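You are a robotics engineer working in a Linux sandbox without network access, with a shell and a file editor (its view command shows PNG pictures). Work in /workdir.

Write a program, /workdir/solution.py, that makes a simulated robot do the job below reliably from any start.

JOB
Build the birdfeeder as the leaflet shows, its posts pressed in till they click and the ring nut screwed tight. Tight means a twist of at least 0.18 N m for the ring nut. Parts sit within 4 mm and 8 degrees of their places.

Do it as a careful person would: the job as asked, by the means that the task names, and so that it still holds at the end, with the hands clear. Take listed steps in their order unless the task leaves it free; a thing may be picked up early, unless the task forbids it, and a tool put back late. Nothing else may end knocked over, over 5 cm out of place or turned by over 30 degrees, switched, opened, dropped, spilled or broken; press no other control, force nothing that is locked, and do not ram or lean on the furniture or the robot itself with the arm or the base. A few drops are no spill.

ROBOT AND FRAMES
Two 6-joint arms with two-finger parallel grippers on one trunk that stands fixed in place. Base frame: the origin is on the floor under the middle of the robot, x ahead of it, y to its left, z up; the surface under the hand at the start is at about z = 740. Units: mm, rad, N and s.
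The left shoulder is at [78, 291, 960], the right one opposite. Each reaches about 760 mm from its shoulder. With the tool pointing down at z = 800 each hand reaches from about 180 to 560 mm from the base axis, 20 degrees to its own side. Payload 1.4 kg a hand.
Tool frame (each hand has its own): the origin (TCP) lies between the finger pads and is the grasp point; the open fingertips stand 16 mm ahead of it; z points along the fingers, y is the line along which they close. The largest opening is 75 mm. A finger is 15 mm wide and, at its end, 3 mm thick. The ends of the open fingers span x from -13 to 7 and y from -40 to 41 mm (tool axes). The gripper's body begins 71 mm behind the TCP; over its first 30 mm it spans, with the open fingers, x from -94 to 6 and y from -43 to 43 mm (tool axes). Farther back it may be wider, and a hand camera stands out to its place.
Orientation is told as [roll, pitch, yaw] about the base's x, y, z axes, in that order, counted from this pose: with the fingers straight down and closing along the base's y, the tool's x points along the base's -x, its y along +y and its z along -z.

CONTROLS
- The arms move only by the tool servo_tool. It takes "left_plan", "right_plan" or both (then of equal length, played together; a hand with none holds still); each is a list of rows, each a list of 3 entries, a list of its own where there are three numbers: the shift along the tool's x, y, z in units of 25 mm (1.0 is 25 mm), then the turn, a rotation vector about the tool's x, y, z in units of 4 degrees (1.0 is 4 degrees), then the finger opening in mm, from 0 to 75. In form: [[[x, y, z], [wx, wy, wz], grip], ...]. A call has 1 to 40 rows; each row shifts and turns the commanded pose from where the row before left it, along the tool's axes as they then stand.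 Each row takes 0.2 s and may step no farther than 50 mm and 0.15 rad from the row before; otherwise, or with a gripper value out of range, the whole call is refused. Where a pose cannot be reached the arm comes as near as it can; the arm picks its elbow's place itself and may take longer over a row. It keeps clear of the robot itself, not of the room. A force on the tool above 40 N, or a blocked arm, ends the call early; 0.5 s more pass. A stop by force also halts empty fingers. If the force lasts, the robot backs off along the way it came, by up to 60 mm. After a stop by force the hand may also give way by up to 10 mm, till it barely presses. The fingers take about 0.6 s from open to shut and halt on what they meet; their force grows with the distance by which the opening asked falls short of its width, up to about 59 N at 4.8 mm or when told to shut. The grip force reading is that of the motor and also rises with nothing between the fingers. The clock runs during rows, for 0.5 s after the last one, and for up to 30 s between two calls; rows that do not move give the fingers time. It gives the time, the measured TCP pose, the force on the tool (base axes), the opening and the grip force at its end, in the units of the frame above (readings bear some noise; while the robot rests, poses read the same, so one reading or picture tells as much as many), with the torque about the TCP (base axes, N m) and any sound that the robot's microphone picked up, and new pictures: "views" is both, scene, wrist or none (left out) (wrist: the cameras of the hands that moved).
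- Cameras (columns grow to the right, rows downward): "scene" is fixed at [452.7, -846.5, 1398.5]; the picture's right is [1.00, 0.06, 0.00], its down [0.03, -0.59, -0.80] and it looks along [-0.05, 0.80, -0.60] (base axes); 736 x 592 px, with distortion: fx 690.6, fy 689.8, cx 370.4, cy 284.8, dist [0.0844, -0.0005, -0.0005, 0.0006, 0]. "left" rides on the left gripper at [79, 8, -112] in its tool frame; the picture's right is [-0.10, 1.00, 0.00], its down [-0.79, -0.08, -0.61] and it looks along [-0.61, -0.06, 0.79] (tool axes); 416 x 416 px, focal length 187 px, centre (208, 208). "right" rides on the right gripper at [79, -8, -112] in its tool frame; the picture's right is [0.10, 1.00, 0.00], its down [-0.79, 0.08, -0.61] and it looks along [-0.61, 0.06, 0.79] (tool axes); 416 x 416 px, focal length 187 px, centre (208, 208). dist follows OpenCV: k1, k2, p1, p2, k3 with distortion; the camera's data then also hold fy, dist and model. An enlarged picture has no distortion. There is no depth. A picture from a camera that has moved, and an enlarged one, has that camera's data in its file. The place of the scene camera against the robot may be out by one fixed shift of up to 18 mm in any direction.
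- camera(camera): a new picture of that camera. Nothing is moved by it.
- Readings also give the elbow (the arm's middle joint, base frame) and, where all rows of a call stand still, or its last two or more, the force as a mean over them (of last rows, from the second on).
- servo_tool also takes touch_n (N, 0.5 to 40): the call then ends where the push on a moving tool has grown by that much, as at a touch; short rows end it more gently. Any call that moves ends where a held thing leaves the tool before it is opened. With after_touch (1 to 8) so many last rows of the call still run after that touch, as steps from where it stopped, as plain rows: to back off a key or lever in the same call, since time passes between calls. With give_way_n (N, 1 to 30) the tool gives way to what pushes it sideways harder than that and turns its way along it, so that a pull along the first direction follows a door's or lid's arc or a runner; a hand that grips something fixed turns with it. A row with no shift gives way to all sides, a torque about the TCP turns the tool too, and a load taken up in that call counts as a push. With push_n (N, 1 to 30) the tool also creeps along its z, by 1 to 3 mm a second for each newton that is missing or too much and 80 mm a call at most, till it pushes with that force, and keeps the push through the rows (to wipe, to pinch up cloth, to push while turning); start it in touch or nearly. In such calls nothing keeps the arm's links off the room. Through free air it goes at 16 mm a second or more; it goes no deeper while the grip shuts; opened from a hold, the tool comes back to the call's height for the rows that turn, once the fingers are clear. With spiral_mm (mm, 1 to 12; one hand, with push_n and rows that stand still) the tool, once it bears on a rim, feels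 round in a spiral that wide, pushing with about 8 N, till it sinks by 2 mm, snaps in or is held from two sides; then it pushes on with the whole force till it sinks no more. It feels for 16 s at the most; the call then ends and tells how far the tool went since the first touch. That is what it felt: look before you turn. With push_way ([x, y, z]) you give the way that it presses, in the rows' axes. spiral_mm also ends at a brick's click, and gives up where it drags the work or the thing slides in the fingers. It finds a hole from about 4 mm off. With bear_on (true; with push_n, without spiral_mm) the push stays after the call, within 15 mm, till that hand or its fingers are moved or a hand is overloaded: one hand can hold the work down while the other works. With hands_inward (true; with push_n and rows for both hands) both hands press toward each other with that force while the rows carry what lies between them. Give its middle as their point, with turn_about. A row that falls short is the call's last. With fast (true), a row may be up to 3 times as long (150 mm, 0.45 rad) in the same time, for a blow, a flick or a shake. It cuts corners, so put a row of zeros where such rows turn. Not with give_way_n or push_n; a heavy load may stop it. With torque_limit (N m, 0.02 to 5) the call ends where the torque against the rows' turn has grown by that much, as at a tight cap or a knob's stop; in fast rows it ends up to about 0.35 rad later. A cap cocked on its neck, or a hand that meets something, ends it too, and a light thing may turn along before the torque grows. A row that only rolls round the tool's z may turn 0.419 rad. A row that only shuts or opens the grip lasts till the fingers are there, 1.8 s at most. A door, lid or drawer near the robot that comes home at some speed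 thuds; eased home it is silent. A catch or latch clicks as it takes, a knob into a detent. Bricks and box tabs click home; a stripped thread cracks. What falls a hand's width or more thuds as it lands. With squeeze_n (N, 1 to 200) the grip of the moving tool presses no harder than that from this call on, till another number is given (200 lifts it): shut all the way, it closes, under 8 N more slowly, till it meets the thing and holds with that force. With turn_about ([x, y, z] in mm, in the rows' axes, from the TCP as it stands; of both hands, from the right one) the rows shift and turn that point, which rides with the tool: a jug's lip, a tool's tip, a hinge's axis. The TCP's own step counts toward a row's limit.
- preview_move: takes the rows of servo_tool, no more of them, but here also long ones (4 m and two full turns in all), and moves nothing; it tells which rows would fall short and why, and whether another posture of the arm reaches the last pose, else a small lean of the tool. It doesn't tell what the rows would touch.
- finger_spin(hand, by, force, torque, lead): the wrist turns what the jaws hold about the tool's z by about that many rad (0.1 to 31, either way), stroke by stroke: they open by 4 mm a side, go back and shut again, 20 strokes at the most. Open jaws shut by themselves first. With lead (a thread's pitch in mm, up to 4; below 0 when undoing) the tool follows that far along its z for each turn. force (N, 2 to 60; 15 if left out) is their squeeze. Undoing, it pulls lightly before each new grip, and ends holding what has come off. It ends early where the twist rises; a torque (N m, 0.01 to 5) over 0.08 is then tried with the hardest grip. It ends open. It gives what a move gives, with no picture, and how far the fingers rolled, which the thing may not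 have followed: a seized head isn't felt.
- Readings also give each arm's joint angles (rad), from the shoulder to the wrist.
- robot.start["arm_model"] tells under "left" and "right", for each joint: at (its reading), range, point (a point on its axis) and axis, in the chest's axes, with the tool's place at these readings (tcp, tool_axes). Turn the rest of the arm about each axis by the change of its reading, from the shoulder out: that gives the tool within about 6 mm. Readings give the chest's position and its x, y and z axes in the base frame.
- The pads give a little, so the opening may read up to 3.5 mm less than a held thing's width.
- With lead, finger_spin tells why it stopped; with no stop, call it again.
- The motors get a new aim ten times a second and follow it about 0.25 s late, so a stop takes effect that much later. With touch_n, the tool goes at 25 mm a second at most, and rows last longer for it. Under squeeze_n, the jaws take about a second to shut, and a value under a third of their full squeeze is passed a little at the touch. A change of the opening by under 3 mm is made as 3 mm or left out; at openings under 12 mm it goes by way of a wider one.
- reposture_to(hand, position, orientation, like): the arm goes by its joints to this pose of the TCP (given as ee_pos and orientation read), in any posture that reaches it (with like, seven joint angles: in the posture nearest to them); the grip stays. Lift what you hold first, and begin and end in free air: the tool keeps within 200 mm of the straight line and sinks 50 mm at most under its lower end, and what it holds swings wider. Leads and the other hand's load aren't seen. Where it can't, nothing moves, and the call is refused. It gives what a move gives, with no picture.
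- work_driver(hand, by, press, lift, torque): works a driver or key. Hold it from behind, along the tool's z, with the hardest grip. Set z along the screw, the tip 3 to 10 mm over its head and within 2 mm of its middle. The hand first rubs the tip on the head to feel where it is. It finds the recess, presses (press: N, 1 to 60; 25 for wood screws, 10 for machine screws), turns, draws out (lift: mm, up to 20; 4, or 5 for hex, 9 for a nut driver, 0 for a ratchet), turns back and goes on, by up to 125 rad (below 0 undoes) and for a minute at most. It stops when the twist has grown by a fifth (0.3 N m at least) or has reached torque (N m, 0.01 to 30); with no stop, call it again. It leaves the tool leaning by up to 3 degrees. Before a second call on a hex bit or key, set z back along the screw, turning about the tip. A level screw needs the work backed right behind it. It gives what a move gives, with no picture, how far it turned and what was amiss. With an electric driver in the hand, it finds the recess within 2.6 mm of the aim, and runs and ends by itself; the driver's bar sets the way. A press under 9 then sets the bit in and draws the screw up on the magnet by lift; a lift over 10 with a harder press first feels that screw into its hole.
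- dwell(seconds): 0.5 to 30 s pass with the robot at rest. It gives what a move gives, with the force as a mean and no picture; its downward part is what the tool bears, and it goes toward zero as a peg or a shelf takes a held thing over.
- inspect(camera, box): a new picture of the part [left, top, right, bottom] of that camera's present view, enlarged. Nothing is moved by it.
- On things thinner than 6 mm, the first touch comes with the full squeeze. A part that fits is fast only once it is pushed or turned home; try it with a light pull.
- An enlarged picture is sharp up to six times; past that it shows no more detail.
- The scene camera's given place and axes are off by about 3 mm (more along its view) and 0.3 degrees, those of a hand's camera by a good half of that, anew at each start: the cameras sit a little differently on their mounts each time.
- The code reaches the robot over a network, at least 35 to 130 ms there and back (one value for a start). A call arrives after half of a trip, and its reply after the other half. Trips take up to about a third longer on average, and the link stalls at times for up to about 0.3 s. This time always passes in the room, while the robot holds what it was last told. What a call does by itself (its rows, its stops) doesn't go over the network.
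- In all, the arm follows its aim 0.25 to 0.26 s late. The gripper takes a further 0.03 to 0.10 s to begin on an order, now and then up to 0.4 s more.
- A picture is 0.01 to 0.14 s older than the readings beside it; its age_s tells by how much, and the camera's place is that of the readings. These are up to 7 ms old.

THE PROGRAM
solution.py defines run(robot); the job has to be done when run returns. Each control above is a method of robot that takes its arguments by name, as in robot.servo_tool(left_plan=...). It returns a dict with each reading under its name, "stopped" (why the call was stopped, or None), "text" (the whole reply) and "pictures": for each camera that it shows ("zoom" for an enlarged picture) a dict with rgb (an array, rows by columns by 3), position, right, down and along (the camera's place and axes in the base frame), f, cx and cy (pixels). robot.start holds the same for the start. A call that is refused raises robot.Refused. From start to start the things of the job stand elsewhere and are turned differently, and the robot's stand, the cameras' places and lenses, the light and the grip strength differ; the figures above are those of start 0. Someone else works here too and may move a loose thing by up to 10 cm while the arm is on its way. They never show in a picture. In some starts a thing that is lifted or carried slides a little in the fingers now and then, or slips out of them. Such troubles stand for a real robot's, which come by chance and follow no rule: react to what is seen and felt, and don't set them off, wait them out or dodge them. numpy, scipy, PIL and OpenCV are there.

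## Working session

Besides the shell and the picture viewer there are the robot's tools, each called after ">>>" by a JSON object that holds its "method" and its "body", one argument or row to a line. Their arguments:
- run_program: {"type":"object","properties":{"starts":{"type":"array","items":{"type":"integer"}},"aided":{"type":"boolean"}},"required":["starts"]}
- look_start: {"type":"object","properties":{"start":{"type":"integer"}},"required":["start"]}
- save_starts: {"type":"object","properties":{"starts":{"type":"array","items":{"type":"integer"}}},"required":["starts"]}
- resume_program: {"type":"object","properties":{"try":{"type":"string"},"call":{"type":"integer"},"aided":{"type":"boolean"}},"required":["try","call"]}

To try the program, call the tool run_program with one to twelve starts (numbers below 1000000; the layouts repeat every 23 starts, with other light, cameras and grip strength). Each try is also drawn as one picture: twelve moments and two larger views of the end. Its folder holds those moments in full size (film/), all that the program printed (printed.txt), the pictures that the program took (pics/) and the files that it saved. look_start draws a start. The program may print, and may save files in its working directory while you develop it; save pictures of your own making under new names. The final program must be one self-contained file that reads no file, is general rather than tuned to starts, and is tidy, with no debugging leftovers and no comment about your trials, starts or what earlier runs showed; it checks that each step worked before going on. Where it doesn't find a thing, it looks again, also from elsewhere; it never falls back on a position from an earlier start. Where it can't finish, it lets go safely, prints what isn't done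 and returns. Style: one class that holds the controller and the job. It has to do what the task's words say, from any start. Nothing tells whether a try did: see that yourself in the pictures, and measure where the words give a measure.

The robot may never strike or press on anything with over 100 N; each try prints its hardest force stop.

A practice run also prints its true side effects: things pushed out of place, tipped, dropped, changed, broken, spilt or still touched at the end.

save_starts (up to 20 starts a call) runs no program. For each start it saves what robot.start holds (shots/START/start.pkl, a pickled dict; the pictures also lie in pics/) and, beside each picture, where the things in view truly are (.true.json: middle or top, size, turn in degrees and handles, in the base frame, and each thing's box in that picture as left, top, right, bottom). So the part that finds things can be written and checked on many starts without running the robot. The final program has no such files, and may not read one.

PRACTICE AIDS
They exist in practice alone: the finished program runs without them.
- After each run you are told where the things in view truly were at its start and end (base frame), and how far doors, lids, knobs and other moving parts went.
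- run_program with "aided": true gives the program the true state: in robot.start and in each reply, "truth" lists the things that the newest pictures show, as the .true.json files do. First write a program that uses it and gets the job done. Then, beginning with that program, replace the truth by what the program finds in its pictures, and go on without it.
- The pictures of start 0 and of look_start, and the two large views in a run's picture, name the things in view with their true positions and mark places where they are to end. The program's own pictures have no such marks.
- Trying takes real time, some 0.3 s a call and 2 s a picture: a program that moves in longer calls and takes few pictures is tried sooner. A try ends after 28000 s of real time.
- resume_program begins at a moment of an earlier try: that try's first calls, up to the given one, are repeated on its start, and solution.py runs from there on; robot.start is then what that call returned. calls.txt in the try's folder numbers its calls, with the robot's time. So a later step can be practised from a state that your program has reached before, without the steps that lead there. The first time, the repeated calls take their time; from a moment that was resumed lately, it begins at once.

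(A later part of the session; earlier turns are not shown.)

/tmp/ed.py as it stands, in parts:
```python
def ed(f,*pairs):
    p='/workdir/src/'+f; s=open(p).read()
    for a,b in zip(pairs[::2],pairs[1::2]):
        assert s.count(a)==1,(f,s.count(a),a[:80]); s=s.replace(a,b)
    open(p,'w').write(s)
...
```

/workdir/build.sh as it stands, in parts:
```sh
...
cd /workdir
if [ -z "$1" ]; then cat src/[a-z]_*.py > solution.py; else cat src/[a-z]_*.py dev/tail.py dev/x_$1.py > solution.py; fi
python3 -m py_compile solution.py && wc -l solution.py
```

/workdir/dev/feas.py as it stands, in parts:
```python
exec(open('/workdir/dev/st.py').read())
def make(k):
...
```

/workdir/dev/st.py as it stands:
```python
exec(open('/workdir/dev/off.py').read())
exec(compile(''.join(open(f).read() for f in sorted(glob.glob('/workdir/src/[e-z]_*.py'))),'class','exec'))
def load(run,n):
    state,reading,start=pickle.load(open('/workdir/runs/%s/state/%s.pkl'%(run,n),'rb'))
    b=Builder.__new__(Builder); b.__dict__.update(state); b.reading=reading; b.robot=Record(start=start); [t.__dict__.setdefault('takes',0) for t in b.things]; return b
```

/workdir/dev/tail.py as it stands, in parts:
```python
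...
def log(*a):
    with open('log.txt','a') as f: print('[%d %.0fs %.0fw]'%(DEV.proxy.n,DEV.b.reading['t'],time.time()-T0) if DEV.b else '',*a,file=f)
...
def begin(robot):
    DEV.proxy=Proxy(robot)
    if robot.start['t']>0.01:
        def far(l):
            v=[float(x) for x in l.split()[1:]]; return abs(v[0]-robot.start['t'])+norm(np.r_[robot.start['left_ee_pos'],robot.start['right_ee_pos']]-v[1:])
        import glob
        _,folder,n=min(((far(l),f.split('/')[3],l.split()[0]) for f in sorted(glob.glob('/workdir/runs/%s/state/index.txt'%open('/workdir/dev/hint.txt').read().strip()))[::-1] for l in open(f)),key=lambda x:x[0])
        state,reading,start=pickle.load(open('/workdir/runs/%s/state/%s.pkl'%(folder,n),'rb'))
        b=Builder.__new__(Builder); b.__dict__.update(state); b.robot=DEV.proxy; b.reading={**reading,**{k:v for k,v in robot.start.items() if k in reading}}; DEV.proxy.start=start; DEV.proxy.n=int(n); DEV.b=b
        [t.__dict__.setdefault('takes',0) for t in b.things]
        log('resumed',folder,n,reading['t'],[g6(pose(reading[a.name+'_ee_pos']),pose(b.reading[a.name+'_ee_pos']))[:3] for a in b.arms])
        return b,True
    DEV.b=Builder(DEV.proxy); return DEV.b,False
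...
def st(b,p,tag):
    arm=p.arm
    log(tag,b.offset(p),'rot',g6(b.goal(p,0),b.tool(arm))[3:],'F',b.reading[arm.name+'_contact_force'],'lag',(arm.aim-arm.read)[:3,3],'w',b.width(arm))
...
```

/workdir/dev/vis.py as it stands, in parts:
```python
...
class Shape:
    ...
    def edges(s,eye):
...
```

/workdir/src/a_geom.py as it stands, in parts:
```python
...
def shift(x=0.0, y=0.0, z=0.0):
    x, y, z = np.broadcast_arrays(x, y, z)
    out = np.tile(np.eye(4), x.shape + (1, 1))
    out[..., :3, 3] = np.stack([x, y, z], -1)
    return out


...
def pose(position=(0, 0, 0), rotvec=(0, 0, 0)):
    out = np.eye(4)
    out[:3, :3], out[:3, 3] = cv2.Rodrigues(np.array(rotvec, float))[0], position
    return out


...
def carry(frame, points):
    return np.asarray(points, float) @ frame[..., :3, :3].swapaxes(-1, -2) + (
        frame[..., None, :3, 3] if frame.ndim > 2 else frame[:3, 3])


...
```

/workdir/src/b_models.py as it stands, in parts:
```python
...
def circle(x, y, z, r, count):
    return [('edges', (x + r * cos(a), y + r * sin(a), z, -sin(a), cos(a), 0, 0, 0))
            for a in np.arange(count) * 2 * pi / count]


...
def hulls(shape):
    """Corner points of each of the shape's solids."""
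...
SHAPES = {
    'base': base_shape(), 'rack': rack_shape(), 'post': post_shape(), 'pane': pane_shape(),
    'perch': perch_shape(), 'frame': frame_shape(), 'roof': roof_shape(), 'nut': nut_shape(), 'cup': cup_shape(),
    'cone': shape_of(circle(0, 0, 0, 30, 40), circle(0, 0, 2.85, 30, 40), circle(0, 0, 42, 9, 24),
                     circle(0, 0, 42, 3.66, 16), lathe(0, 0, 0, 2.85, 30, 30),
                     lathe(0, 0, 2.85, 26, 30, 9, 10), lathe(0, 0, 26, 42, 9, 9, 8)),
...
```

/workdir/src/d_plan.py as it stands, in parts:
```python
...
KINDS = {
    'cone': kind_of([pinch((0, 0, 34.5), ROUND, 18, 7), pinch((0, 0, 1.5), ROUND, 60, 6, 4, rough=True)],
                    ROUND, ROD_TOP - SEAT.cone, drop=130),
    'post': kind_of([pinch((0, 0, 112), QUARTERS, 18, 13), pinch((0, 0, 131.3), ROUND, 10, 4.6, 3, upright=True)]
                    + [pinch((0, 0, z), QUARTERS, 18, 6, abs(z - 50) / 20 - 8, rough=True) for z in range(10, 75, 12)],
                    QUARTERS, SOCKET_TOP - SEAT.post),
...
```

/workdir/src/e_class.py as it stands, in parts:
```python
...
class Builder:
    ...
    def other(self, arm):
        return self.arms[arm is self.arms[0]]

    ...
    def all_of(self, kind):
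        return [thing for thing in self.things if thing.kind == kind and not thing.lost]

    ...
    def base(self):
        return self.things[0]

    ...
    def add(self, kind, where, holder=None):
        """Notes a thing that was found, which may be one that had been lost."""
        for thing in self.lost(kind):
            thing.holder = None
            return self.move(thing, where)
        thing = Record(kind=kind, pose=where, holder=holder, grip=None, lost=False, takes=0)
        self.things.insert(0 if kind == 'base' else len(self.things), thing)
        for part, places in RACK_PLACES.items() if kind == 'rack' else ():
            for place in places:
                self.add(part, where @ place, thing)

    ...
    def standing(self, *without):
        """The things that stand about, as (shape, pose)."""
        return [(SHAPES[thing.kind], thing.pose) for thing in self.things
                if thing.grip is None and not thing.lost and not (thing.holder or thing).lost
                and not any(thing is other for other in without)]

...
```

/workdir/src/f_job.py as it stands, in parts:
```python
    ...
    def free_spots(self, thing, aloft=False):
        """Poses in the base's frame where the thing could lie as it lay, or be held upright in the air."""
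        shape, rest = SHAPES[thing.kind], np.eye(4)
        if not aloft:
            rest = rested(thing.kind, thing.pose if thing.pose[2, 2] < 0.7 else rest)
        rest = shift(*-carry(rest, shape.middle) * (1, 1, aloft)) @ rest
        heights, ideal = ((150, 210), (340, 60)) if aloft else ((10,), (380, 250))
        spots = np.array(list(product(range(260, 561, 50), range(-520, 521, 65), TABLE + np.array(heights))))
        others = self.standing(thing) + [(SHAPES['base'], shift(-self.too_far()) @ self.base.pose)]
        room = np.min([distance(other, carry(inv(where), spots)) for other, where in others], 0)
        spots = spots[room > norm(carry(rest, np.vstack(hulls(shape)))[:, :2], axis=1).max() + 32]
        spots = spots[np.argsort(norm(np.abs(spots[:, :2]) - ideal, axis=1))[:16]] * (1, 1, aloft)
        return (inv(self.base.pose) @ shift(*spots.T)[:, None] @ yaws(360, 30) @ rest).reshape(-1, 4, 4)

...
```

View /workdir/pics/a.png

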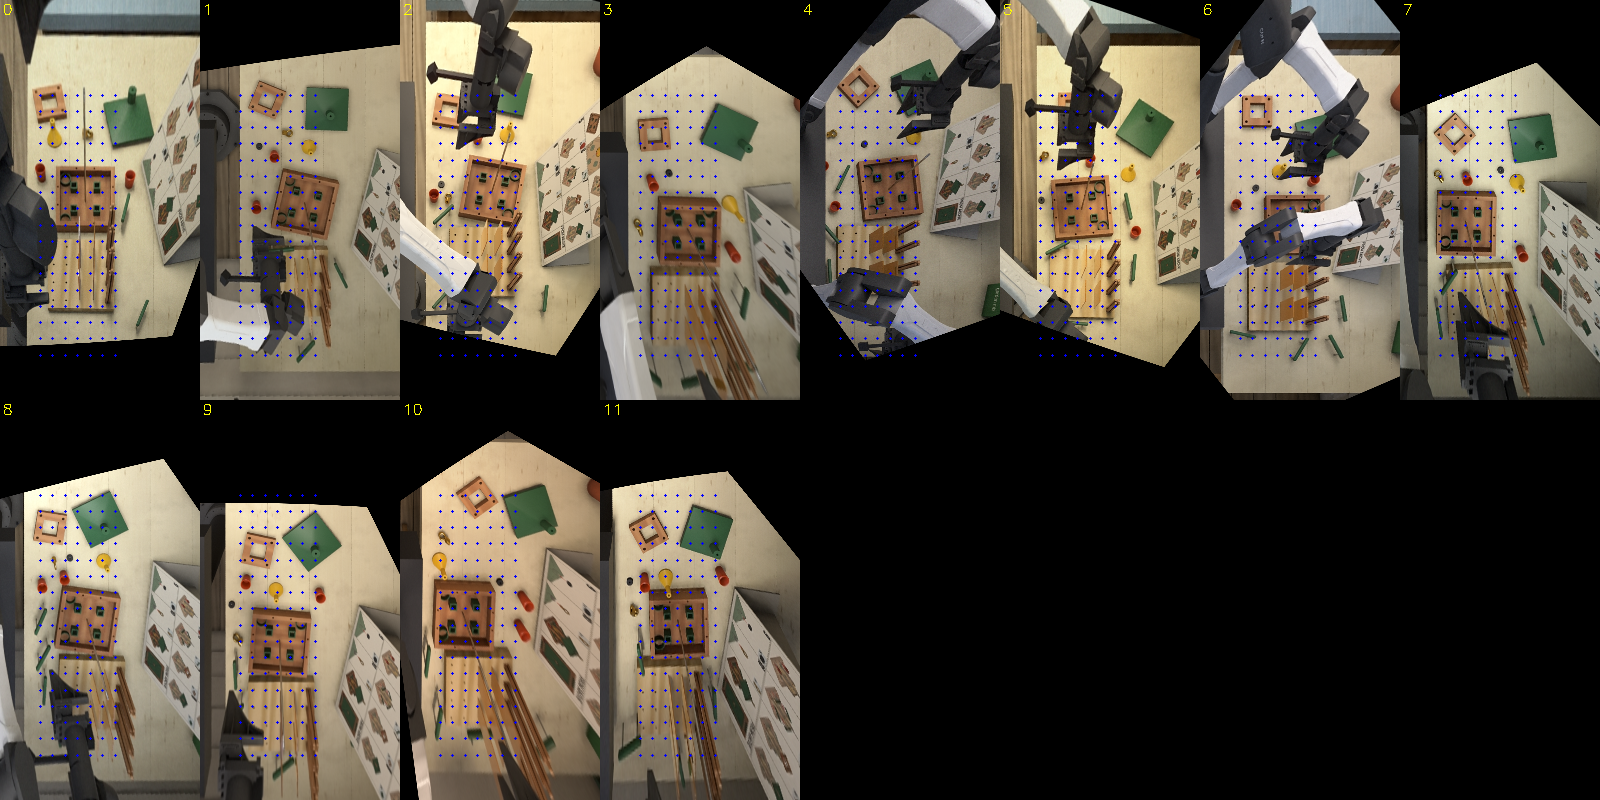

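```bash
cd /workdir && python3 - <<'E'
exec(open('/workdir/dev/ed.py').read())
ed('e_class.py','''        thing = Record(kind=kind, pose=where, holder=holder, grip=None, lost=False, takes=0)
''','''        thing = Record(kind=kind, pose=where, first=where, holder=holder, grip=None, lost=False, takes=0)
''')
ed('f_job.py','''        """Poses in the base's frame where the thing could lie as it lay, or be held upright in the air."""
''','''        """Poses in the base's frame where the thing could lie as it lay, or be held upright in the air.
        The table is only known to reach as far as things have stood on it."""
''','''        others = self.standing(thing) + [(SHAPES['base']''','''        if not aloft:
            known = np.vstack([carry(other.first, np.vstack(hulls(SHAPES[other.kind]))) for other in self.things])
            spots[:, :2] = spots[:, :2].clip(known.min(0)[:2] + 35, known.max(0)[:2] - 35)
            spots = np.unique(spots, axis=0)
        others = self.standing(thing) + [(SHAPES['base']''')
s=open('dev/st.py').read()
open('dev/st.py','w').write(s.replace("[t.__dict__.setdefault('takes',0) for t in b.things]","[(t.__dict__.setdefault('takes',0),t.__dict__.setdefault('first',t.pose)) for t in b.things]"))
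s=open('dev/tail.py').read()
open('dev/tail.py','w').write(s.replace("[t.__dict__.setdefault('takes',0) for t in b.things]","[(t.__dict__.setdefault('takes',0),t.__dict__.setdefault('first',t.pose)) for t in b.things]"))
E
cat > /tmp/g8.py <<'E'
exec(open('/workdir/dev/st.py').read())
for run in sorted(glob.glob('/workdir/runs/074_*')):
    run=run.split('/')[-1]
    n=[int(l[1:].split()[0]) for l in open('/workdir/runs/%s/log.txt'%run) if 'CHECKPOINT survey' in l][0]
    b=load(run,n); out=[]
    for k in('nut','perch','frame','roof'):
        t=b.all_of(k)[0]; s=carry(b.base.pose@b.free_spots(t),SHAPES[k].middle)
        out.append('%s %d x%d y%d..%d'%(k,len(s)//12,s[:,0].min(),s[:,1].min(),s[:,1].max()) if len(s) else k+' NONE')
    print(run,out,len(b.free_spots(b.all_of('perch')[0],True))//12)
E
python3 /tmp/g8.py
```

```text
074_start1 ['nut 9 x-531 y-520..747', 'perch 2 x-505 y-505..761', 'frame 4 x-505 y-505..746', 'roof NONE'] 16
074_start11 ['nut 9 x-551 y-543..747', 'perch 4 x-513 y-513..761', 'frame 5 x259 y259..746', 'roof 3 x390 y390..773'] 16
074_start13 ['nut 14 x-481 y-481..747', 'perch NONE', 'frame 5 x260 y260..746', 'roof 3 x455 y455..773'] 16
074_start15 ['nut 10 x-428 y-425..747', 'perch 3 x-387 y-387..761', 'frame 2 x313 y313..746', 'roof NONE'] 16
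074_start17 ['nut 5 x-104 y-104..747', 'perch NONE', 'frame 7 x303 y303..746', 'roof NONE'] 16
074_start19 ['nut 8 x-515 y-506..747', 'perch NONE', 'frame 4 x259 y259..745', 'roof 2 x389 y389..773'] 16
074_start3 ['nut 10 x-66 y-73..747', 'perch 1 x260 y260..761', 'frame 12 x259 y259..745', 'roof 4 x325 y325..773'] 16
074_start5 ['nut 12 x255 y260..747', 'perch NONE', 'frame 12 x290 y290..746', 'roof NONE'] 16
074_start7 ['nut 7 x-4 y-13..747', 'perch NONE', 'frame 8 x259 y259..746', 'roof 2 x390 y390..773'] 16
074_start9 ['nut 4 x120 y110..747', 'perch NONE', 'frame 6 x260 y260..745', 'roof 2 x390 y390..773'] 16
```

```bash
cd /workdir && cat > /tmp/g8.py <<'E'
exec(open('/workdir/dev/st.py').read())
for run in sorted(glob.glob('/workdir/runs/069_*')+glob.glob('/workdir/runs/070_*')):
    run=run.split('/')[-1]
    n=[int(l[1:].split()[0]) for l in open('/workdir/runs/%s/log.txt'%run) if 'CHECKPOINT survey' in l][0]
    b=load(run,n); out=[]
    for k in KINDS:
      if k in ('cone','perch','roof','nut') and b.all_of(k):
        t=b.all_of(k)[0]; s=carry(b.base.pose@b.free_spots(t),SHAPES[k].middle).reshape(-1,3)
        f=b.base.first,b.things[1].first; b.base.first=shift(-2000,-2000); b.things[1].first=shift(2000,2000); m=len(b.free_spots(t))//12; b.base.first,b.things[1].first=f
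        out.append('%s %d/%d '%(k,len(s)//12,m)+('x%d y%d..%d'%(s[:,0].min(),s[:,1].min(),s[:,1].max()) if len(s) else ''))
      for t in b.all_of(k): t.pose=b.base.pose
    print(int(run.split('start')[1])%23,out)
E
python3 /tmp/g8.py; grep -c "\] set_down" runs/06[49]_*/log.txt runs/070_*/log.txt | grep -v ":0" | while IFS=: read f c; do echo $f $(grep -A8 "\] set_down" $f | grep "CHECKPOINT placed" | awk '{print $6}') $(grep -A12 "\] set_down" $f | grep -m3 "CHECKPOINT placed" | awk '{print $6}'); done
```

```text
8 ['cone 108/16 x460 y260..260', 'perch 108/11 x262 y195..260', 'roof 3072/16 x262 y325..515', 'nut 3072/16 x262 y-325..390']
9 ['cone 300/16 x360 y129..410', 'perch 48/12 x460 y129..130', 'roof 3072/16 x260 y194..389', 'nut 3072/16 x219 y89..365']
21 ['cone 432/16 x297 y-130..434', 'perch 192/13 x297 y130..434', 'roof 3072/16 x297 y325..434', 'nut 3072/16 x257 y90..364']
22 ['cone 2028/16 x260 y-374..520', 'perch 1200/16 x260 y64..520', 'roof 432/16 x260 y390..520', 'nut 3072/16 x219 y-415..430']
0 ['cone 192/16 x260 y324..519', 'perch 48/16 x260 y325..325', 'roof 432/13 x260 y390..520', 'nut 3072/16 x220 y-419..429']
1 ['cone 972/16 x318 y-505..260', 'perch 48/14 x318 y-505..-505', 'roof 432/9 x318 y520..520', 'nut 3072/16 x278 y155..429']
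2 ['cone 432/16 x260 y260..390', 'perch 48/16 x260 y325..325', 'roof 2700/16 x260 y390..520', 'nut 3072/16 x219 y89..430']
3 ['cone 588/11 x460 y195..462', 'perch 48/6 x260 y195..259', 'roof 3072/16 x260 y325..462', 'nut 3072/16 x219 y154..365']
4 ['cone 300/16 x310 y-313..455', 'perch 192/16 x260 y130..390', 'roof 432/16 x310 y520..520', 'nut 3072/16 x219 y-353..495']
5 ['cone 432/16 x360 y260..498', 'perch 48/11 x409 y325..325', 'roof 3072/16 x289 y390..498', 'nut 3072/16 x249 y219..430']
6 ['cone 3072/16 x259 y-515..473', 'perch 588/9 x259 y-64..260', 'roof 3072/16 x259 y324..454', 'nut 3072/16 x219 y154..365']
7 ['cone 432/16 x460 y0..421', 'perch 300/16 x410 y-65..260', 'roof 2352/16 x260 y390..421', 'nut 3072/16 x219 y154..430']
10 ['cone 3072/16 x260 y-457..455', 'perch 1728/14 x260 y-457..455', 'roof 2352/14 x260 y325..520', 'nut 3072/16 x219 y219..430']
11 ['cone 588/12 x259 y-513..260', 'perch 192/4 x259 y-513..-513', 'roof 3072/16 x259 y325..447', 'nut 3072/16 x219 y154..365']
12 ['cone 300/11 x260 y130..437', 'perch 0/4 ', 'roof 2700/16 x260 y260..437', 'nut 3072/16 x219 y154..365']
13 ['cone 2028/16 x260 y-441..325', 'perch 12/5 x410 y325..325', 'roof 3072/16 x260 y389..518', 'nut 3072/16 x220 y-299..429']
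14 ['cone 1200/15 x260 y-65..517', 'perch 1452/14 x260 y-65..517', 'roof 3072/16 x260 y260..455', 'nut 3072/16 x219 y154..365']
15 ['cone 192/16 x314 y-384..-384', 'perch 108/16 x314 y-384..-384', 'roof 432/16 x314 y455..520', 'nut 3072/16 x273 y-425..430']
16 ['cone 0/16 ', 'perch 0/13 ', 'roof 2352/16 x261 y259..357', 'nut 3072/16 x220 y89..397']
17 ['cone 192/14 x410 y195..260', 'perch 0/9 ', 'roof 3072/16 x303 y325..472', 'nut 3072/16 x263 y155..364']
18 ['cone 300/16 x260 y-130..325', 'perch 0/9 ', 'roof 3072/16 x260 y390..520', 'nut 3072/16 x219 y-235..430']
19 ['cone 432/13 x259 y-496..195', 'perch 0/7 ', 'roof 3072/16 x259 y324..419', 'nut 3072/16 x219 y154..365']
20 ['cone 192/4 x260 y-488..325', 'perch 12/3 x260 y260..260', 'roof 2352/14 x260 y324..499', 'nut 3072/16 x219 y154..365']
0 ['cone 192/16 x260 y325..520', 'perch 48/16 x260 y325..325', 'roof 432/13 x260 y389..520', 'nut 3072/16 x220 y90..429']
runs/064_start38/log.txt perch perch
runs/064_start41/log.txt nut nut
runs/064_start43/log.txt nut nut
runs/064_start70/log.txt nut nut
runs/064_start73/log.txt nut nut
runs/064_start76/log.txt nut nut
runs/064_start78/log.txt nut nut
runs/064_start79/log.txt nut nut
runs/069_start101/log.txt nut nut
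runs/069_start90/log.txt nut nut
runs/069_start93/log.txt nut nut
runs/069_start94/log.txt perch perch
runs/069_start96/log.txt nut nut
runs/069_start97/log.txt nut nut
runs/069_start98/log.txt nut nut
runs/069_start99/log.txt nut nut
runs/070_start102/log.txt nut nut nut nut
runs/070_start104/log.txt nut nut
runs/070_start106/log.txt nut nut
runs/070_start107/log.txt nut nut
runs/070_start110/log.txt nut nut
runs/070_start111/log.txt nut nut
runs/070_start112/log.txt nut nut
runs/070_start115/log.txt nut nut
```

```bash
cd /workdir && cat > /tmp/g7.py <<'E'
import numpy as np,cv2,pickle,glob,json
ims=[]
fs=sorted(glob.glob('/workdir/runs/*/pics/000_scene.json'))
for s in range(12,23):
    best=None
    for f in [f for f in fs if int(f.split('start')[1].split('/')[0])%23==s]:
        p=json.load(open(f)); p['rgb']=cv2.imread(f[:-4]+'png')
        X,Y=np.meshgrid(np.arange(100,900,4.),np.arange(900,-700,-4.))
        d=np.stack([X,Y,X*0+740],-1)-p['position']; u,v,w=(d@np.array(p[k]) for k in('right','down','along')); u,v=u/w,v/w
        k=1+p['dist'][0]*(u*u+v*v)
        im=cv2.remap(p['rgb'],np.float32(u*k*p['f']+p['cx']),np.float32(v*k*p['f']+p['cy']),1).copy()
        if best is None or im.sum()>best.sum(): best=im
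    if best is None: continue
    im=best
    for x in range(260,561,50):
        for y in range(-520,521,65): cv2.circle(im,(int((x-100)/4),int((900-y)/4)),1,(255,0,0),-1)
    cv2.putText(im,str(s),(2,14),0,0.5,(0,255,255),1); ims.append(im)
ims+=[ims[0]*0]*(-len(ims)%6)
cv2.imwrite('/workdir/pics/a.png',np.vstack([np.hstack(ims[k:k+6]) for k in range(0,len(ims),6)]))
E
python3 /tmp/g7.py
```

```text
(no output)
```

View /workdir/pics/a.png

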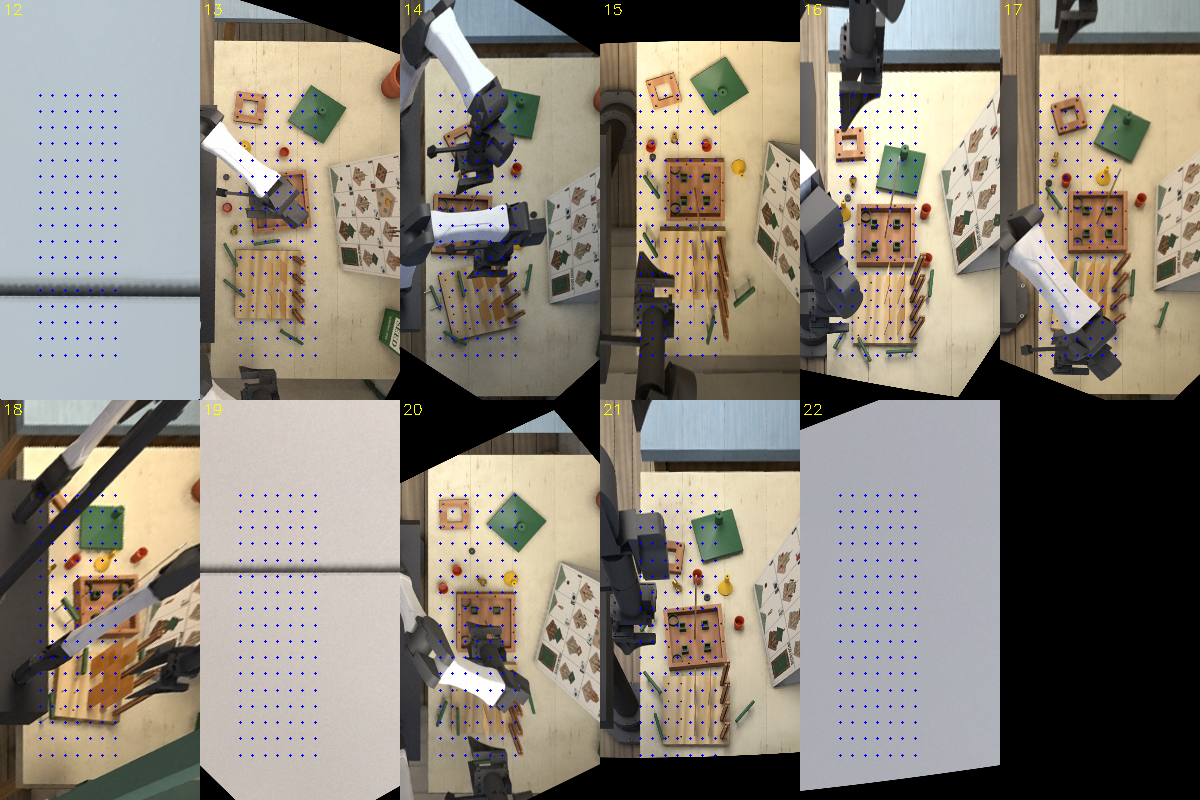

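```bash
cd /workdir && python3 - <<'E'
exec(open('/workdir/dev/ed.py').read())
ed('f_job.py','''            spots[:, :2] = spots[:, :2].clip(known.min(0)[:2] + 35, known.max(0)[:2] - 35)
''','''            spots[:, :2] = spots[:, :2].clip(known.min(0)[:2] + (35, -40), known.max(0)[:2] + (0, 80))
''','''        The table is only known to reach as far as things have stood on it."""''','''        It is kept near where things have stood, and so away from the table's edges."""''')
E
sed -i 's/s=carry(b.base.pose@b.free_spots(t),SHAPES\[k\].middle).reshape(-1,3)/s=(b.base.pose@b.free_spots(t)@shift(*SHAPES[k].middle))[:,:3,3]/' /tmp/g8.py; python3 /tmp/g8.py; grep -A3 "def carry" src/a_geom.py; for f in runs/064_start38 runs/069_start94; do grep -B30 "\] set_down" $f/log.txt | grep " plan [lr]" | tail -2 | cut -c1-120; grep -A16 "\] set_down" $f/log.txt | grep " plan [lr]" | head -1 | cut -c1-120; done
```

```text
8 ['cone 9/16 x262 y-454..260', 'perch 3/11 x262 y195..260', 'roof 16/16 x262 y325..520', 'nut 16/16 x262 y-325..390']
9 ['cone 16/16 x260 y129..520', 'perch 12/12 x260 y129..520', 'roof 16/16 x260 y194..389', 'nut 16/16 x259 y129..325']
21 ['cone 14/16 x297 y-520..520', 'perch 9/13 x297 y130..520', 'roof 16/16 x297 y325..455', 'nut 16/16 x297 y129..325']
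22 ['cone 16/16 x260 y-449..455', 'perch 13/16 x260 y-449..520', 'roof 13/16 x260 y-449..520', 'nut 16/16 x260 y-390..390']
0 ['cone 12/16 x260 y-454..519', 'perch 9/16 x260 y-454..325', 'roof 6/13 x260 y390..520', 'nut 16/16 x259 y-390..390']
1 ['cone 9/16 x318 y-520..260', 'perch 2/14 x318 y-520..-519', 'roof 6/9 x318 y520..520', 'nut 16/16 x318 y194..390']
2 ['cone 16/16 x260 y-391..390', 'perch 14/16 x260 y-391..325', 'roof 15/16 x260 y390..520', 'nut 16/16 x260 y-391..390']
3 ['cone 11/11 x260 y195..520', 'perch 6/6 x260 y195..520', 'roof 16/16 x260 y325..520', 'nut 16/16 x259 y194..325']
4 ['cone 10/16 x260 y-388..455', 'perch 7/16 x260 y-388..390', 'roof 6/16 x310 y520..520', 'nut 16/16 x259 y-388..390']
5 ['cone 10/16 x289 y-451..520', 'perch 3/11 x409 y325..520', 'roof 16/16 x289 y390..520', 'nut 16/16 x289 y259..390']
6 ['cone 16/16 x259 y-520..519', 'perch 9/9 x259 y-64..519', 'roof 16/16 x259 y324..454', 'nut 16/16 x259 y194..325']
7 ['cone 14/16 x260 y0..520', 'perch 10/16 x260 y-65..520', 'roof 16/16 x260 y390..520', 'nut 16/16 x259 y194..390']
10 ['cone 16/16 x260 y-455..455', 'perch 14/14 x260 y-520..455', 'roof 14/14 x260 y325..520', 'nut 16/16 x260 y259..390']
11 ['cone 12/12 x259 y-520..520', 'perch 4/4 x259 y-520..-520', 'roof 16/16 x259 y325..455', 'nut 16/16 x259 y195..325']
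12 ['cone 11/11 x260 y130..520', 'perch 4/4 x410 y519..520', 'roof 16/16 x260 y260..519', 'nut 16/16 x259 y194..325']
13 ['cone 16/16 x260 y-516..325', 'perch 5/5 x260 y-516..325', 'roof 16/16 x260 y389..520', 'nut 16/16 x260 y-260..390']
14 ['cone 15/15 x260 y-520..520', 'perch 14/14 x260 y-520..520', 'roof 16/16 x260 y260..455', 'nut 16/16 x260 y194..325']
15 ['cone 12/16 x314 y-459..-390', 'perch 9/16 x314 y-459..-390', 'roof 16/16 x314 y-459..520', 'nut 16/16 x314 y-390..390']
16 ['cone 16/16 x261 y390..472', 'perch 12/13 x261 y390..472', 'roof 16/16 x261 y259..455', 'nut 16/16 x261 y129..325']
17 ['cone 4/14 x410 y195..260', 'perch 0/9 ', 'roof 16/16 x303 y325..520', 'nut 16/16 x303 y194..325']
18 ['cone 6/16 x260 y-428..325', 'perch 0/9 ', 'roof 16/16 x260 y390..520', 'nut 16/16 x259 y-195..390']
19 ['cone 13/13 x259 y-520..519', 'perch 7/7 x259 y-520..519', 'roof 16/16 x259 y324..455', 'nut 16/16 x259 y194..325']
20 ['cone 4/4 x260 y-520..325', 'perch 3/3 x260 y-520..260', 'roof 14/14 x260 y324..520', 'nut 16/16 x259 y194..325']
0 ['cone 12/16 x260 y-454..520', 'perch 9/16 x260 y-454..325', 'roof 6/13 x260 y389..520', 'nut 16/16 x260 y-390..390']
def carry(frame, points):
    return np.asarray(points, float) @ frame[..., :3, :3].swapaxes(-1, -2) + (
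        frame[..., None, :3, 3] if frame.ndim > 2 else frame[:3, 3])

[639 982s 1499w]   plan right v22.6 [ 674.1  -240.16] 40/45/0 -> [  19.05 -205.97] 90/44/0 rel 0.0 grip [-4.43  0.   44.
[658 1016s 1536w]   plan left v13.2 [260. 130.] -90/24/0 -> [-107.    0.] 1/23/0 rel 0.0 grip [ 2.69 -0.   45.46]
[577 845s 1179w]   plan left v0.4 [ 258.58 -116.26] -33/-11/0 -> [  -0. -107.] 79/-12/0 rel 0.0 grip [37.87 -0.01 44.89]
[577 845s 1181w]   plan right v21.3 [ 258.58 -116.26] -33/0/0 -> [-539.83    8.75] -59/0/0 rel 0.0 grip [-0.64 -0.01 44.
[596 871s 1203w]   plan right v11.4 [ 360. -390.] -60/24/0 -> [  0. 107.] 79/24/0 rel 0.0 grip [ 2.69 -0.   45.46]
```

```bash
cd /workdir && ls && cat build.sh && wc -l src/*.py && diff -ru dev/src071 src | head -400
```

```text
__pycache__
build.sh
dev
feas.sh
idst.py
mm.py
mont.py
mv.py
pics
resume.txt
runs
sc.py
shots
sl.sh
sm.py
solution.py
src
start0
sv.py
top.sh
#!/bin/bash
# build.sh [experiment]  -> solution.py
cd /workdir
if [ -z "$1" ]; then cat src/[a-z]_*.py > solution.py; else cat src/[a-z]_*.py dev/tail.py dev/x_$1.py > solution.py; fi
python3 -m py_compile solution.py && wc -l solution.py
   198 src/a_geom.py
   287 src/b_models.py
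   356 src/c_vision.py
   246 src/d_plan.py
   492 src/e_class.py
   486 src/f_job.py
    91 src/g_nut.py
   240 src/h_main.py
  2396 total
diff -ru dev/src071/a_geom.py src/a_geom.py
--- dev/src071/a_geom.py	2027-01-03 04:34:32.702684751 +0000
+++ src/a_geom.py	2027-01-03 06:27:54.554370299 +0000
@@ -181,8 +181,8 @@
        np.vstack([balls_along((45, 0, -74), (75, 0, -74), 48, 30), balls_along((0, 0, 0), (30, 0, -35), 44, 30)]))
 
 
-def hand_balls(side, opening):
-    finger = FINGER + (0, opening / 2, 0, 0)
+def hand_balls(side, *openings):
+    finger = np.vstack([FINGER + (0, opening / 2, 0, 0) for opening in openings])
     return np.vstack([finger, finger * (1, -1, 1, 1), PALM, [(86, 8 * side, -121, 21)]])
 
 
diff -ru dev/src071/b_models.py src/b_models.py
--- dev/src071/b_models.py	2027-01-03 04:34:32.702565906 +0000
+++ src/b_models.py	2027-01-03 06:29:14.739944272 +0000
@@ -225,15 +225,19 @@
 FULL_RACK = joined(SHAPES['rack'], *((SHAPES[kind], place) for kind in RACK_PLACES for place in RACK_PLACES[kind]))
 
 COUNTS = dict(base=1, rack=1, roof=1, frame=1, cone=1, cup=2, perch=4, washer=1, nut=1, post=4, pane=4)
-PAINTED = ('cone', 'cup', 'perch', 'roof')
+PAINTED, SQUAT = ('cone', 'cup', 'perch', 'roof'), ('cone', 'cup')
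 
 
 def yaws(span, pitch):
     return about(2, radians(np.arange(0, span, pitch)))
 
 
-def attitudes(kind):
-    """The ways in which a loose thing may rest on the table, each with the turns that differ."""
+def attitudes(kind, lost):
+    """The ways in which a loose thing may rest on the table, each with the turns that differ.
+    A squat part that was lost may also lean on something, or lie on its side."""
+    if kind in SQUAT and lost:
+        rests = [shift(z=-TABLE) @ rested(kind, about(0, lean)) for lean in radians([25, 55, 85, 118])]
+        return [yaws(1, 1)] + [third @ yaws(120, 20) @ rest for third in yaws(360, 120) for rest in rests]
     if kind == 'nut':
         rests = [shift(z=z) @ about(0, lean) @ about(2, roll) @ shift(z=-18) for z, lean, roll
                  in ((8.7, pi / 2, -0.5), (7.7, 1.76, 0), (8.7, pi / 2, 0.5), (12.4, 1.36, pi / 2))]
@@ -269,6 +273,10 @@
     return underside(kind, where) > TABLE + 7
 
 
+def tipped(thing):
+    return thing.kind in SQUAT and thing.pose[2, 2] < 0.99
+
+
 def fallen(thing):
     return thing.kind in ('perch', 'post') and thing.pose[2, 2] < 0.7
 
diff -ru dev/src071/d_plan.py src/d_plan.py
--- dev/src071/d_plan.py	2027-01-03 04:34:32.702633177 +0000
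+++ src/d_plan.py	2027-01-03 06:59:29.864979818 +0000
@@ -39,7 +39,8 @@
                (SHAPES['roof'], shift(z=SEAT.roof)))
 CAPPED_CROWN = joined(CROWN, (SHAPES['washer'], shift(z=SEAT.washer)))
 KINDS = {
-    'cone': kind_of([pinch((0, 0, 34.5), ROUND, 18, 7)], ROUND, ROD_TOP - SEAT.cone, drop=130),
+    'cone': kind_of([pinch((0, 0, 34.5), ROUND, 18, 7), pinch((0, 0, 1.5), ROUND, 60, 6, 4, rough=True)],
+                    ROUND, ROD_TOP - SEAT.cone, drop=130),
     'post': kind_of([pinch((0, 0, 112), QUARTERS, 18, 13), pinch((0, 0, 131.3), ROUND, 10, 4.6, 3, upright=True)]
                     + [pinch((0, 0, z), QUARTERS, 18, 6, abs(z - 50) / 20 - 8, rough=True) for z in range(10, 75, 12)],
                     QUARTERS, SOCKET_TOP - SEAT.post),
diff -ru dev/src071/e_class.py src/e_class.py
--- dev/src071/e_class.py	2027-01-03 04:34:32.702614132 +0000
+++ src/e_class.py	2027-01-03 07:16:11.897373417 +0000
@@ -38,8 +38,10 @@
         return self.reading[arm.name + '_width']
 
     def carried(self, arm, *without):
-        """Balls that cover the hand and its load, in the tool's frame."""
-        balls = hand_balls(arm.side, max(self.width(arm), arm.opening))
+        """Balls that cover the hand and its load, in the tool's frame. Empty fingers may be about to move."""
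+        width = self.width(arm)
+        moving = arm.load is None and abs(arm.opening - width) > 2
+        balls = hand_balls(arm.side, width, arm.opening) if moving else hand_balls(arm.side, width)
         if arm.load is None or any(arm.load is thing for thing in without):
             return balls
         return np.vstack([balls, placed_balls(inv(arm.load.grip), balls_of(SHAPES[arm.load.kind]))])
@@ -58,6 +60,9 @@
     def all_of(self, kind):
         return [thing for thing in self.things if thing.kind == kind and not thing.lost]
 
+    def lost(self, kind):
+        return [thing for thing in self.things if thing.kind == kind and thing.lost]
+
     @property
     def base(self):
         return self.things[0]
@@ -81,11 +86,10 @@
 
     def add(self, kind, where, holder=None):
         """Notes a thing that was found, which may be one that had been lost."""
-        lost = [thing for thing in self.things if thing.kind == kind and thing.lost]
-        if lost:
-            lost[0].holder = None
-            return self.move(lost[0], where)
-        thing = Record(kind=kind, pose=where, holder=holder, grip=None, lost=False, takes=0)
+        for thing in self.lost(kind):
+            thing.holder = None
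+            return self.move(thing, where)
+        thing = Record(kind=kind, pose=where, first=where, holder=holder, grip=None, lost=False, takes=0)
         self.things.insert(0 if kind == 'base' else len(self.things), thing)
         for part, places in RACK_PLACES.items() if kind == 'rack' else ():
             for place in places:
@@ -123,8 +127,7 @@
 
     def expected(self, kind):
         """The shape that a missing thing of this kind should show."""
-        lost = [thing for thing in self.things if thing.kind == kind and thing.lost]
-        return self.whole(lost[0])[0] if lost else FULL_RACK if kind == 'rack' else SHAPES[kind]
+        return self.whole(self.lost(kind)[0])[0] if self.lost(kind) else FULL_RACK if kind == 'rack' else SHAPES[kind]
 
     def obstacles(self, arm=None, *without):
         """What the arms must keep clear of; for one arm, the other arm too."""
@@ -284,7 +287,7 @@
                     cv2.fillConvexPoly(known, cv2.convexHull(np.int32(spots)), 1)
         known = cv2.dilate(known, np.ones((int(view.f / 45) | 1,) * 2, np.uint8)) > 0
         solids = hulls(self.expected(kind))[{'rack': slice(1, None), 'perch': slice(3)}.get(kind, slice(None))]
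-        return guesses(view, masks[kind] & ~known, free & ~known, solids, attitudes(kind)) if solids else []
+        return solids and guesses(view, masks[kind] & ~known, free & ~known, solids, attitudes(kind, self.lost(kind)))
 
     def identify(self, arm, kind, guesses):
         """Looks closely at the guesses for a patch. Returns the fit if such a thing truly is there."""
@@ -307,7 +310,7 @@
                                          self.standing()) < -5
             return 0 if sunk else result.count * result.quality ** 2
 
-        spread = (12, 12, depth, tilt, tilt, 8)
+        spread = (12, 12, 6, 15, 15, 15) if kind in SQUAT and self.lost(kind) else (12, 12, depth, tilt, tilt, 8)
         found = max((fit(views, shape, start, spread, self.screens(), 14, reaches=FAR) for start in starts), key=proof)
         if (dropped or kind in UNSEEN) and found.quality < 0.8 and patches[0][0].score > 0.5:
             found = max((locate(views, shape, start, spread, self.screens(), shape.middle, 12 if dropped else 45)
diff -ru dev/src071/f_job.py src/f_job.py
--- dev/src071/f_job.py	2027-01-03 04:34:32.702666518 +0000
+++ src/f_job.py	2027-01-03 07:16:44.212701057 +0000
@@ -7,7 +7,7 @@
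         shape, parts = self.whole(body)
         view = self.look_at(arm, body.kind, [body.pose], 10)
         view = shadowless(view) if thing.kind == 'nut' else view
-        aloft = self.on_feeder(thing) or raised(body.kind, body.pose)
+        aloft = self.on_feeder(thing) or raised(body.kind, body.pose) or tipped(thing)
         tilt = 5 if aloft else {'nut': 14, 'rack': 1}.get(body.kind, 2)
         found = locate([view], shape, body.pose if aloft else rested(body.kind, body.pose),
                        (8, 8, 3, tilt, tilt, max(tilt, 6)), self.screens(*parts),
@@ -217,13 +217,18 @@
         return 0.7 * self.failures * self.random.normal(size=size)
 
     def free_spots(self, thing, aloft=False):
-        """Poses in the base's frame where the thing could lie as it lay, or be held upright in the air."""
+        """Poses in the base's frame where the thing could lie as it lay, or be held upright in the air.
+        It is kept near where things have stood, and so away from the table's edges."""
         shape, rest = SHAPES[thing.kind], np.eye(4)
         if not aloft:
             rest = rested(thing.kind, thing.pose if thing.pose[2, 2] < 0.7 else rest)
         rest = shift(*-carry(rest, shape.middle) * (1, 1, aloft)) @ rest
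         heights, ideal = ((150, 210), (340, 60)) if aloft else ((10,), (380, 250))
         spots = np.array(list(product(range(260, 561, 50), range(-520, 521, 65), TABLE + np.array(heights))))
+        if not aloft:
+            known = np.vstack([carry(other.first, np.vstack(hulls(SHAPES[other.kind]))) for other in self.things])
+            spots[:, :2] = spots[:, :2].clip(known.min(0)[:2] + (35, -40), known.max(0)[:2] + (0, 80))
+            spots = np.unique(spots, axis=0)
         others = self.standing(thing) + [(SHAPES['base'], shift(-self.too_far()) @ self.base.pose)]
         room = np.min([distance(other, carry(inv(where), spots)) for other, where in others], 0)
         spots = spots[room > norm(carry(rest, np.vstack(hulls(shape)))[:, :2], axis=1).max() + 32]
diff -ru dev/src071/h_main.py src/h_main.py
--- dev/src071/h_main.py	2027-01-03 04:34:32.702714177 +0000
+++ src/h_main.py	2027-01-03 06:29:14.741036040 +0000
@@ -5,9 +5,9 @@
         """The best way to bring a thing to where it can be taken on to the places with more than the least merit.
         A perch that stands on its head is only tipped over."""
         relays = []
-        if thing.pose[2, 2] < -0.9:
-            tipped = shift(z=16) @ thing.pose @ shift(z=36) @ about(0, radians([-40, 40])) @ shift(z=-36)
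-            return self.plan([thing], inv(self.base.pose) @ tipped)
+        if thing.kind == 'perch' and thing.pose[2, 2] < -0.9:
+            leaning = shift(z=16) @ thing.pose @ shift(z=36) @ about(0, radians([-40, 40])) @ shift(z=-36)
+            return self.plan([thing], inv(self.base.pose) @ leaning)
         for arm in self.arms:
             spots, onward = self.stopovers(thing, places, arm)
             count = min((onward > least).sum(), 150 if fallen(thing) else 40)
```

```bash
cd /workdir && cat /tmp/g8.py; ./build.sh; awk 'length>120' solution.py | head; sed -n 205,260p src/f_job.py
```

```text
exec(open('/workdir/dev/st.py').read())
for run in sorted(glob.glob('/workdir/runs/069_*')+glob.glob('/workdir/runs/070_*')):
    run=run.split('/')[-1]
    n=[int(l[1:].split()[0]) for l in open('/workdir/runs/%s/log.txt'%run) if 'CHECKPOINT survey' in l][0]
    b=load(run,n); out=[]
    for k in KINDS:
      if k in ('cone','perch','roof','nut') and b.all_of(k):
        t=b.all_of(k)[0]; s=(b.base.pose@b.free_spots(t)@shift(*SHAPES[k].middle))[:,:3,3]
        f=b.base.first,b.things[1].first; b.base.first=shift(-2000,-2000); b.things[1].first=shift(2000,2000); m=len(b.free_spots(t))//12; b.base.first,b.things[1].first=f
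        out.append('%s %d/%d '%(k,len(s)//12,m)+('x%d y%d..%d'%(s[:,0].min(),s[:,1].min(),s[:,1].max()) if len(s) else ''))
      for t in b.all_of(k): t.pose=b.base.pose
    print(int(run.split('start')[1])%23,out)
2396 solution.py
                placing, release = place_merits(arm.model, ways.grips[good], ways.widths[good],
                                                self.base.pose @ places, obstacles, kind)
                value = taking[good, None] + placing + bonus + self.whim((len(good), 1))
                i, j = np.unravel_index(value.argmax(), value.shape)
                if value[i, j] > best.value:
                    best = Record(value=value[i, j], thing=thing, arm=arm, pick=ways.picks[good[i]], place=places[j],
                                  grip=ways.grips[good[i]], width=ways.widths[good[i]], opening=ways.openings[good[i]],
                                  release=release[i, j], relay=kind is None)
        return best

    def whim(self, size):
        """Chance values that grow with the setbacks, so that a way that failed isn't chosen again and again."""
        return 0.7 * self.failures * self.random.normal(size=size)

    def free_spots(self, thing, aloft=False):
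        """Poses in the base's frame where the thing could lie as it lay, or be held upright in the air.
        It is kept near where things have stood, and so away from the table's edges."""
        shape, rest = SHAPES[thing.kind], np.eye(4)
        if not aloft:
            rest = rested(thing.kind, thing.pose if thing.pose[2, 2] < 0.7 else rest)
        rest = shift(*-carry(rest, shape.middle) * (1, 1, aloft)) @ rest
        heights, ideal = ((150, 210), (340, 60)) if aloft else ((10,), (380, 250))
        spots = np.array(list(product(range(260, 561, 50), range(-520, 521, 65), TABLE + np.array(heights))))
        if not aloft:
            known = np.vstack([carry(other.first, np.vstack(hulls(SHAPES[other.kind]))) for other in self.things])
            spots[:, :2] = spots[:, :2].clip(known.min(0)[:2] + (35, -40), known.max(0)[:2] + (0, 80))
            spots = np.unique(spots, axis=0)
        others = self.standing(thing) + [(SHAPES['base'], shift(-self.too_far()) @ self.base.pose)]
        room = np.min([distance(other, carry(inv(where), spots)) for other, where in others], 0)
        spots = spots[room > norm(carry(rest, np.vstack(hulls(shape)))[:, :2], axis=1).max() + 32]
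        spots = spots[np.argsort(norm(np.abs(spots[:, :2]) - ideal, axis=1))[:16]] * (1, 1, aloft)
        return (inv(self.base.pose) @ shift(*spots.T)[:, None] @ yaws(360, 30) @ rest).reshape(-1, 4, 4)

    def stopovers(self, thing, places, carrier):
        """Poses to which an arm may bring the thing so that it can be taken on to one of the places, and how well.
        A perch or a post that has fallen over is passed to the other hand in the air."""
        aloft, obstacles = fallen(thing), self.obstacles(None, thing)
        spots = self.free_spots(thing, aloft)
        ways, onward = ways_to_take(thing.kind, self.base.pose @ spots[0]), np.full(len(spots), -np.inf)
        for arm in [self.other(carrier)] if aloft else self.arms:
            placing = place_merits(arm.model, ways.grips, ways.widths, self.base.pose @ places, obstacles,
                                   thing.kind)[0].max(1) - ways.costs
            good = np.argsort(-placing)[:min(np.isfinite(placing).sum(), 40)]
            taking = place_merits(arm.model, ways.picks[good], ways.widths[good] + 5, self.base.pose @ spots,
                                  obstacles)[0]
            onward = np.maximum(onward, (taking + placing[good, None]).max(0, initial=-np.inf))
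        good = np.argsort(-onward)[:np.isfinite(onward).sum()]
        return spots[good], onward[good]

    def cramped(self, plan, tool):
        """Whether the arm would run into something with its tool at this pose."""
        arm = plan.arm
        balls = arm_balls(arm.model, joints_for(arm.model, tool)[None], hand_balls(arm.side, plan.width))
        return clearance(balls, self.obstacles(None, plan.thing))[0] < -4

    def approach(self, plan):
```

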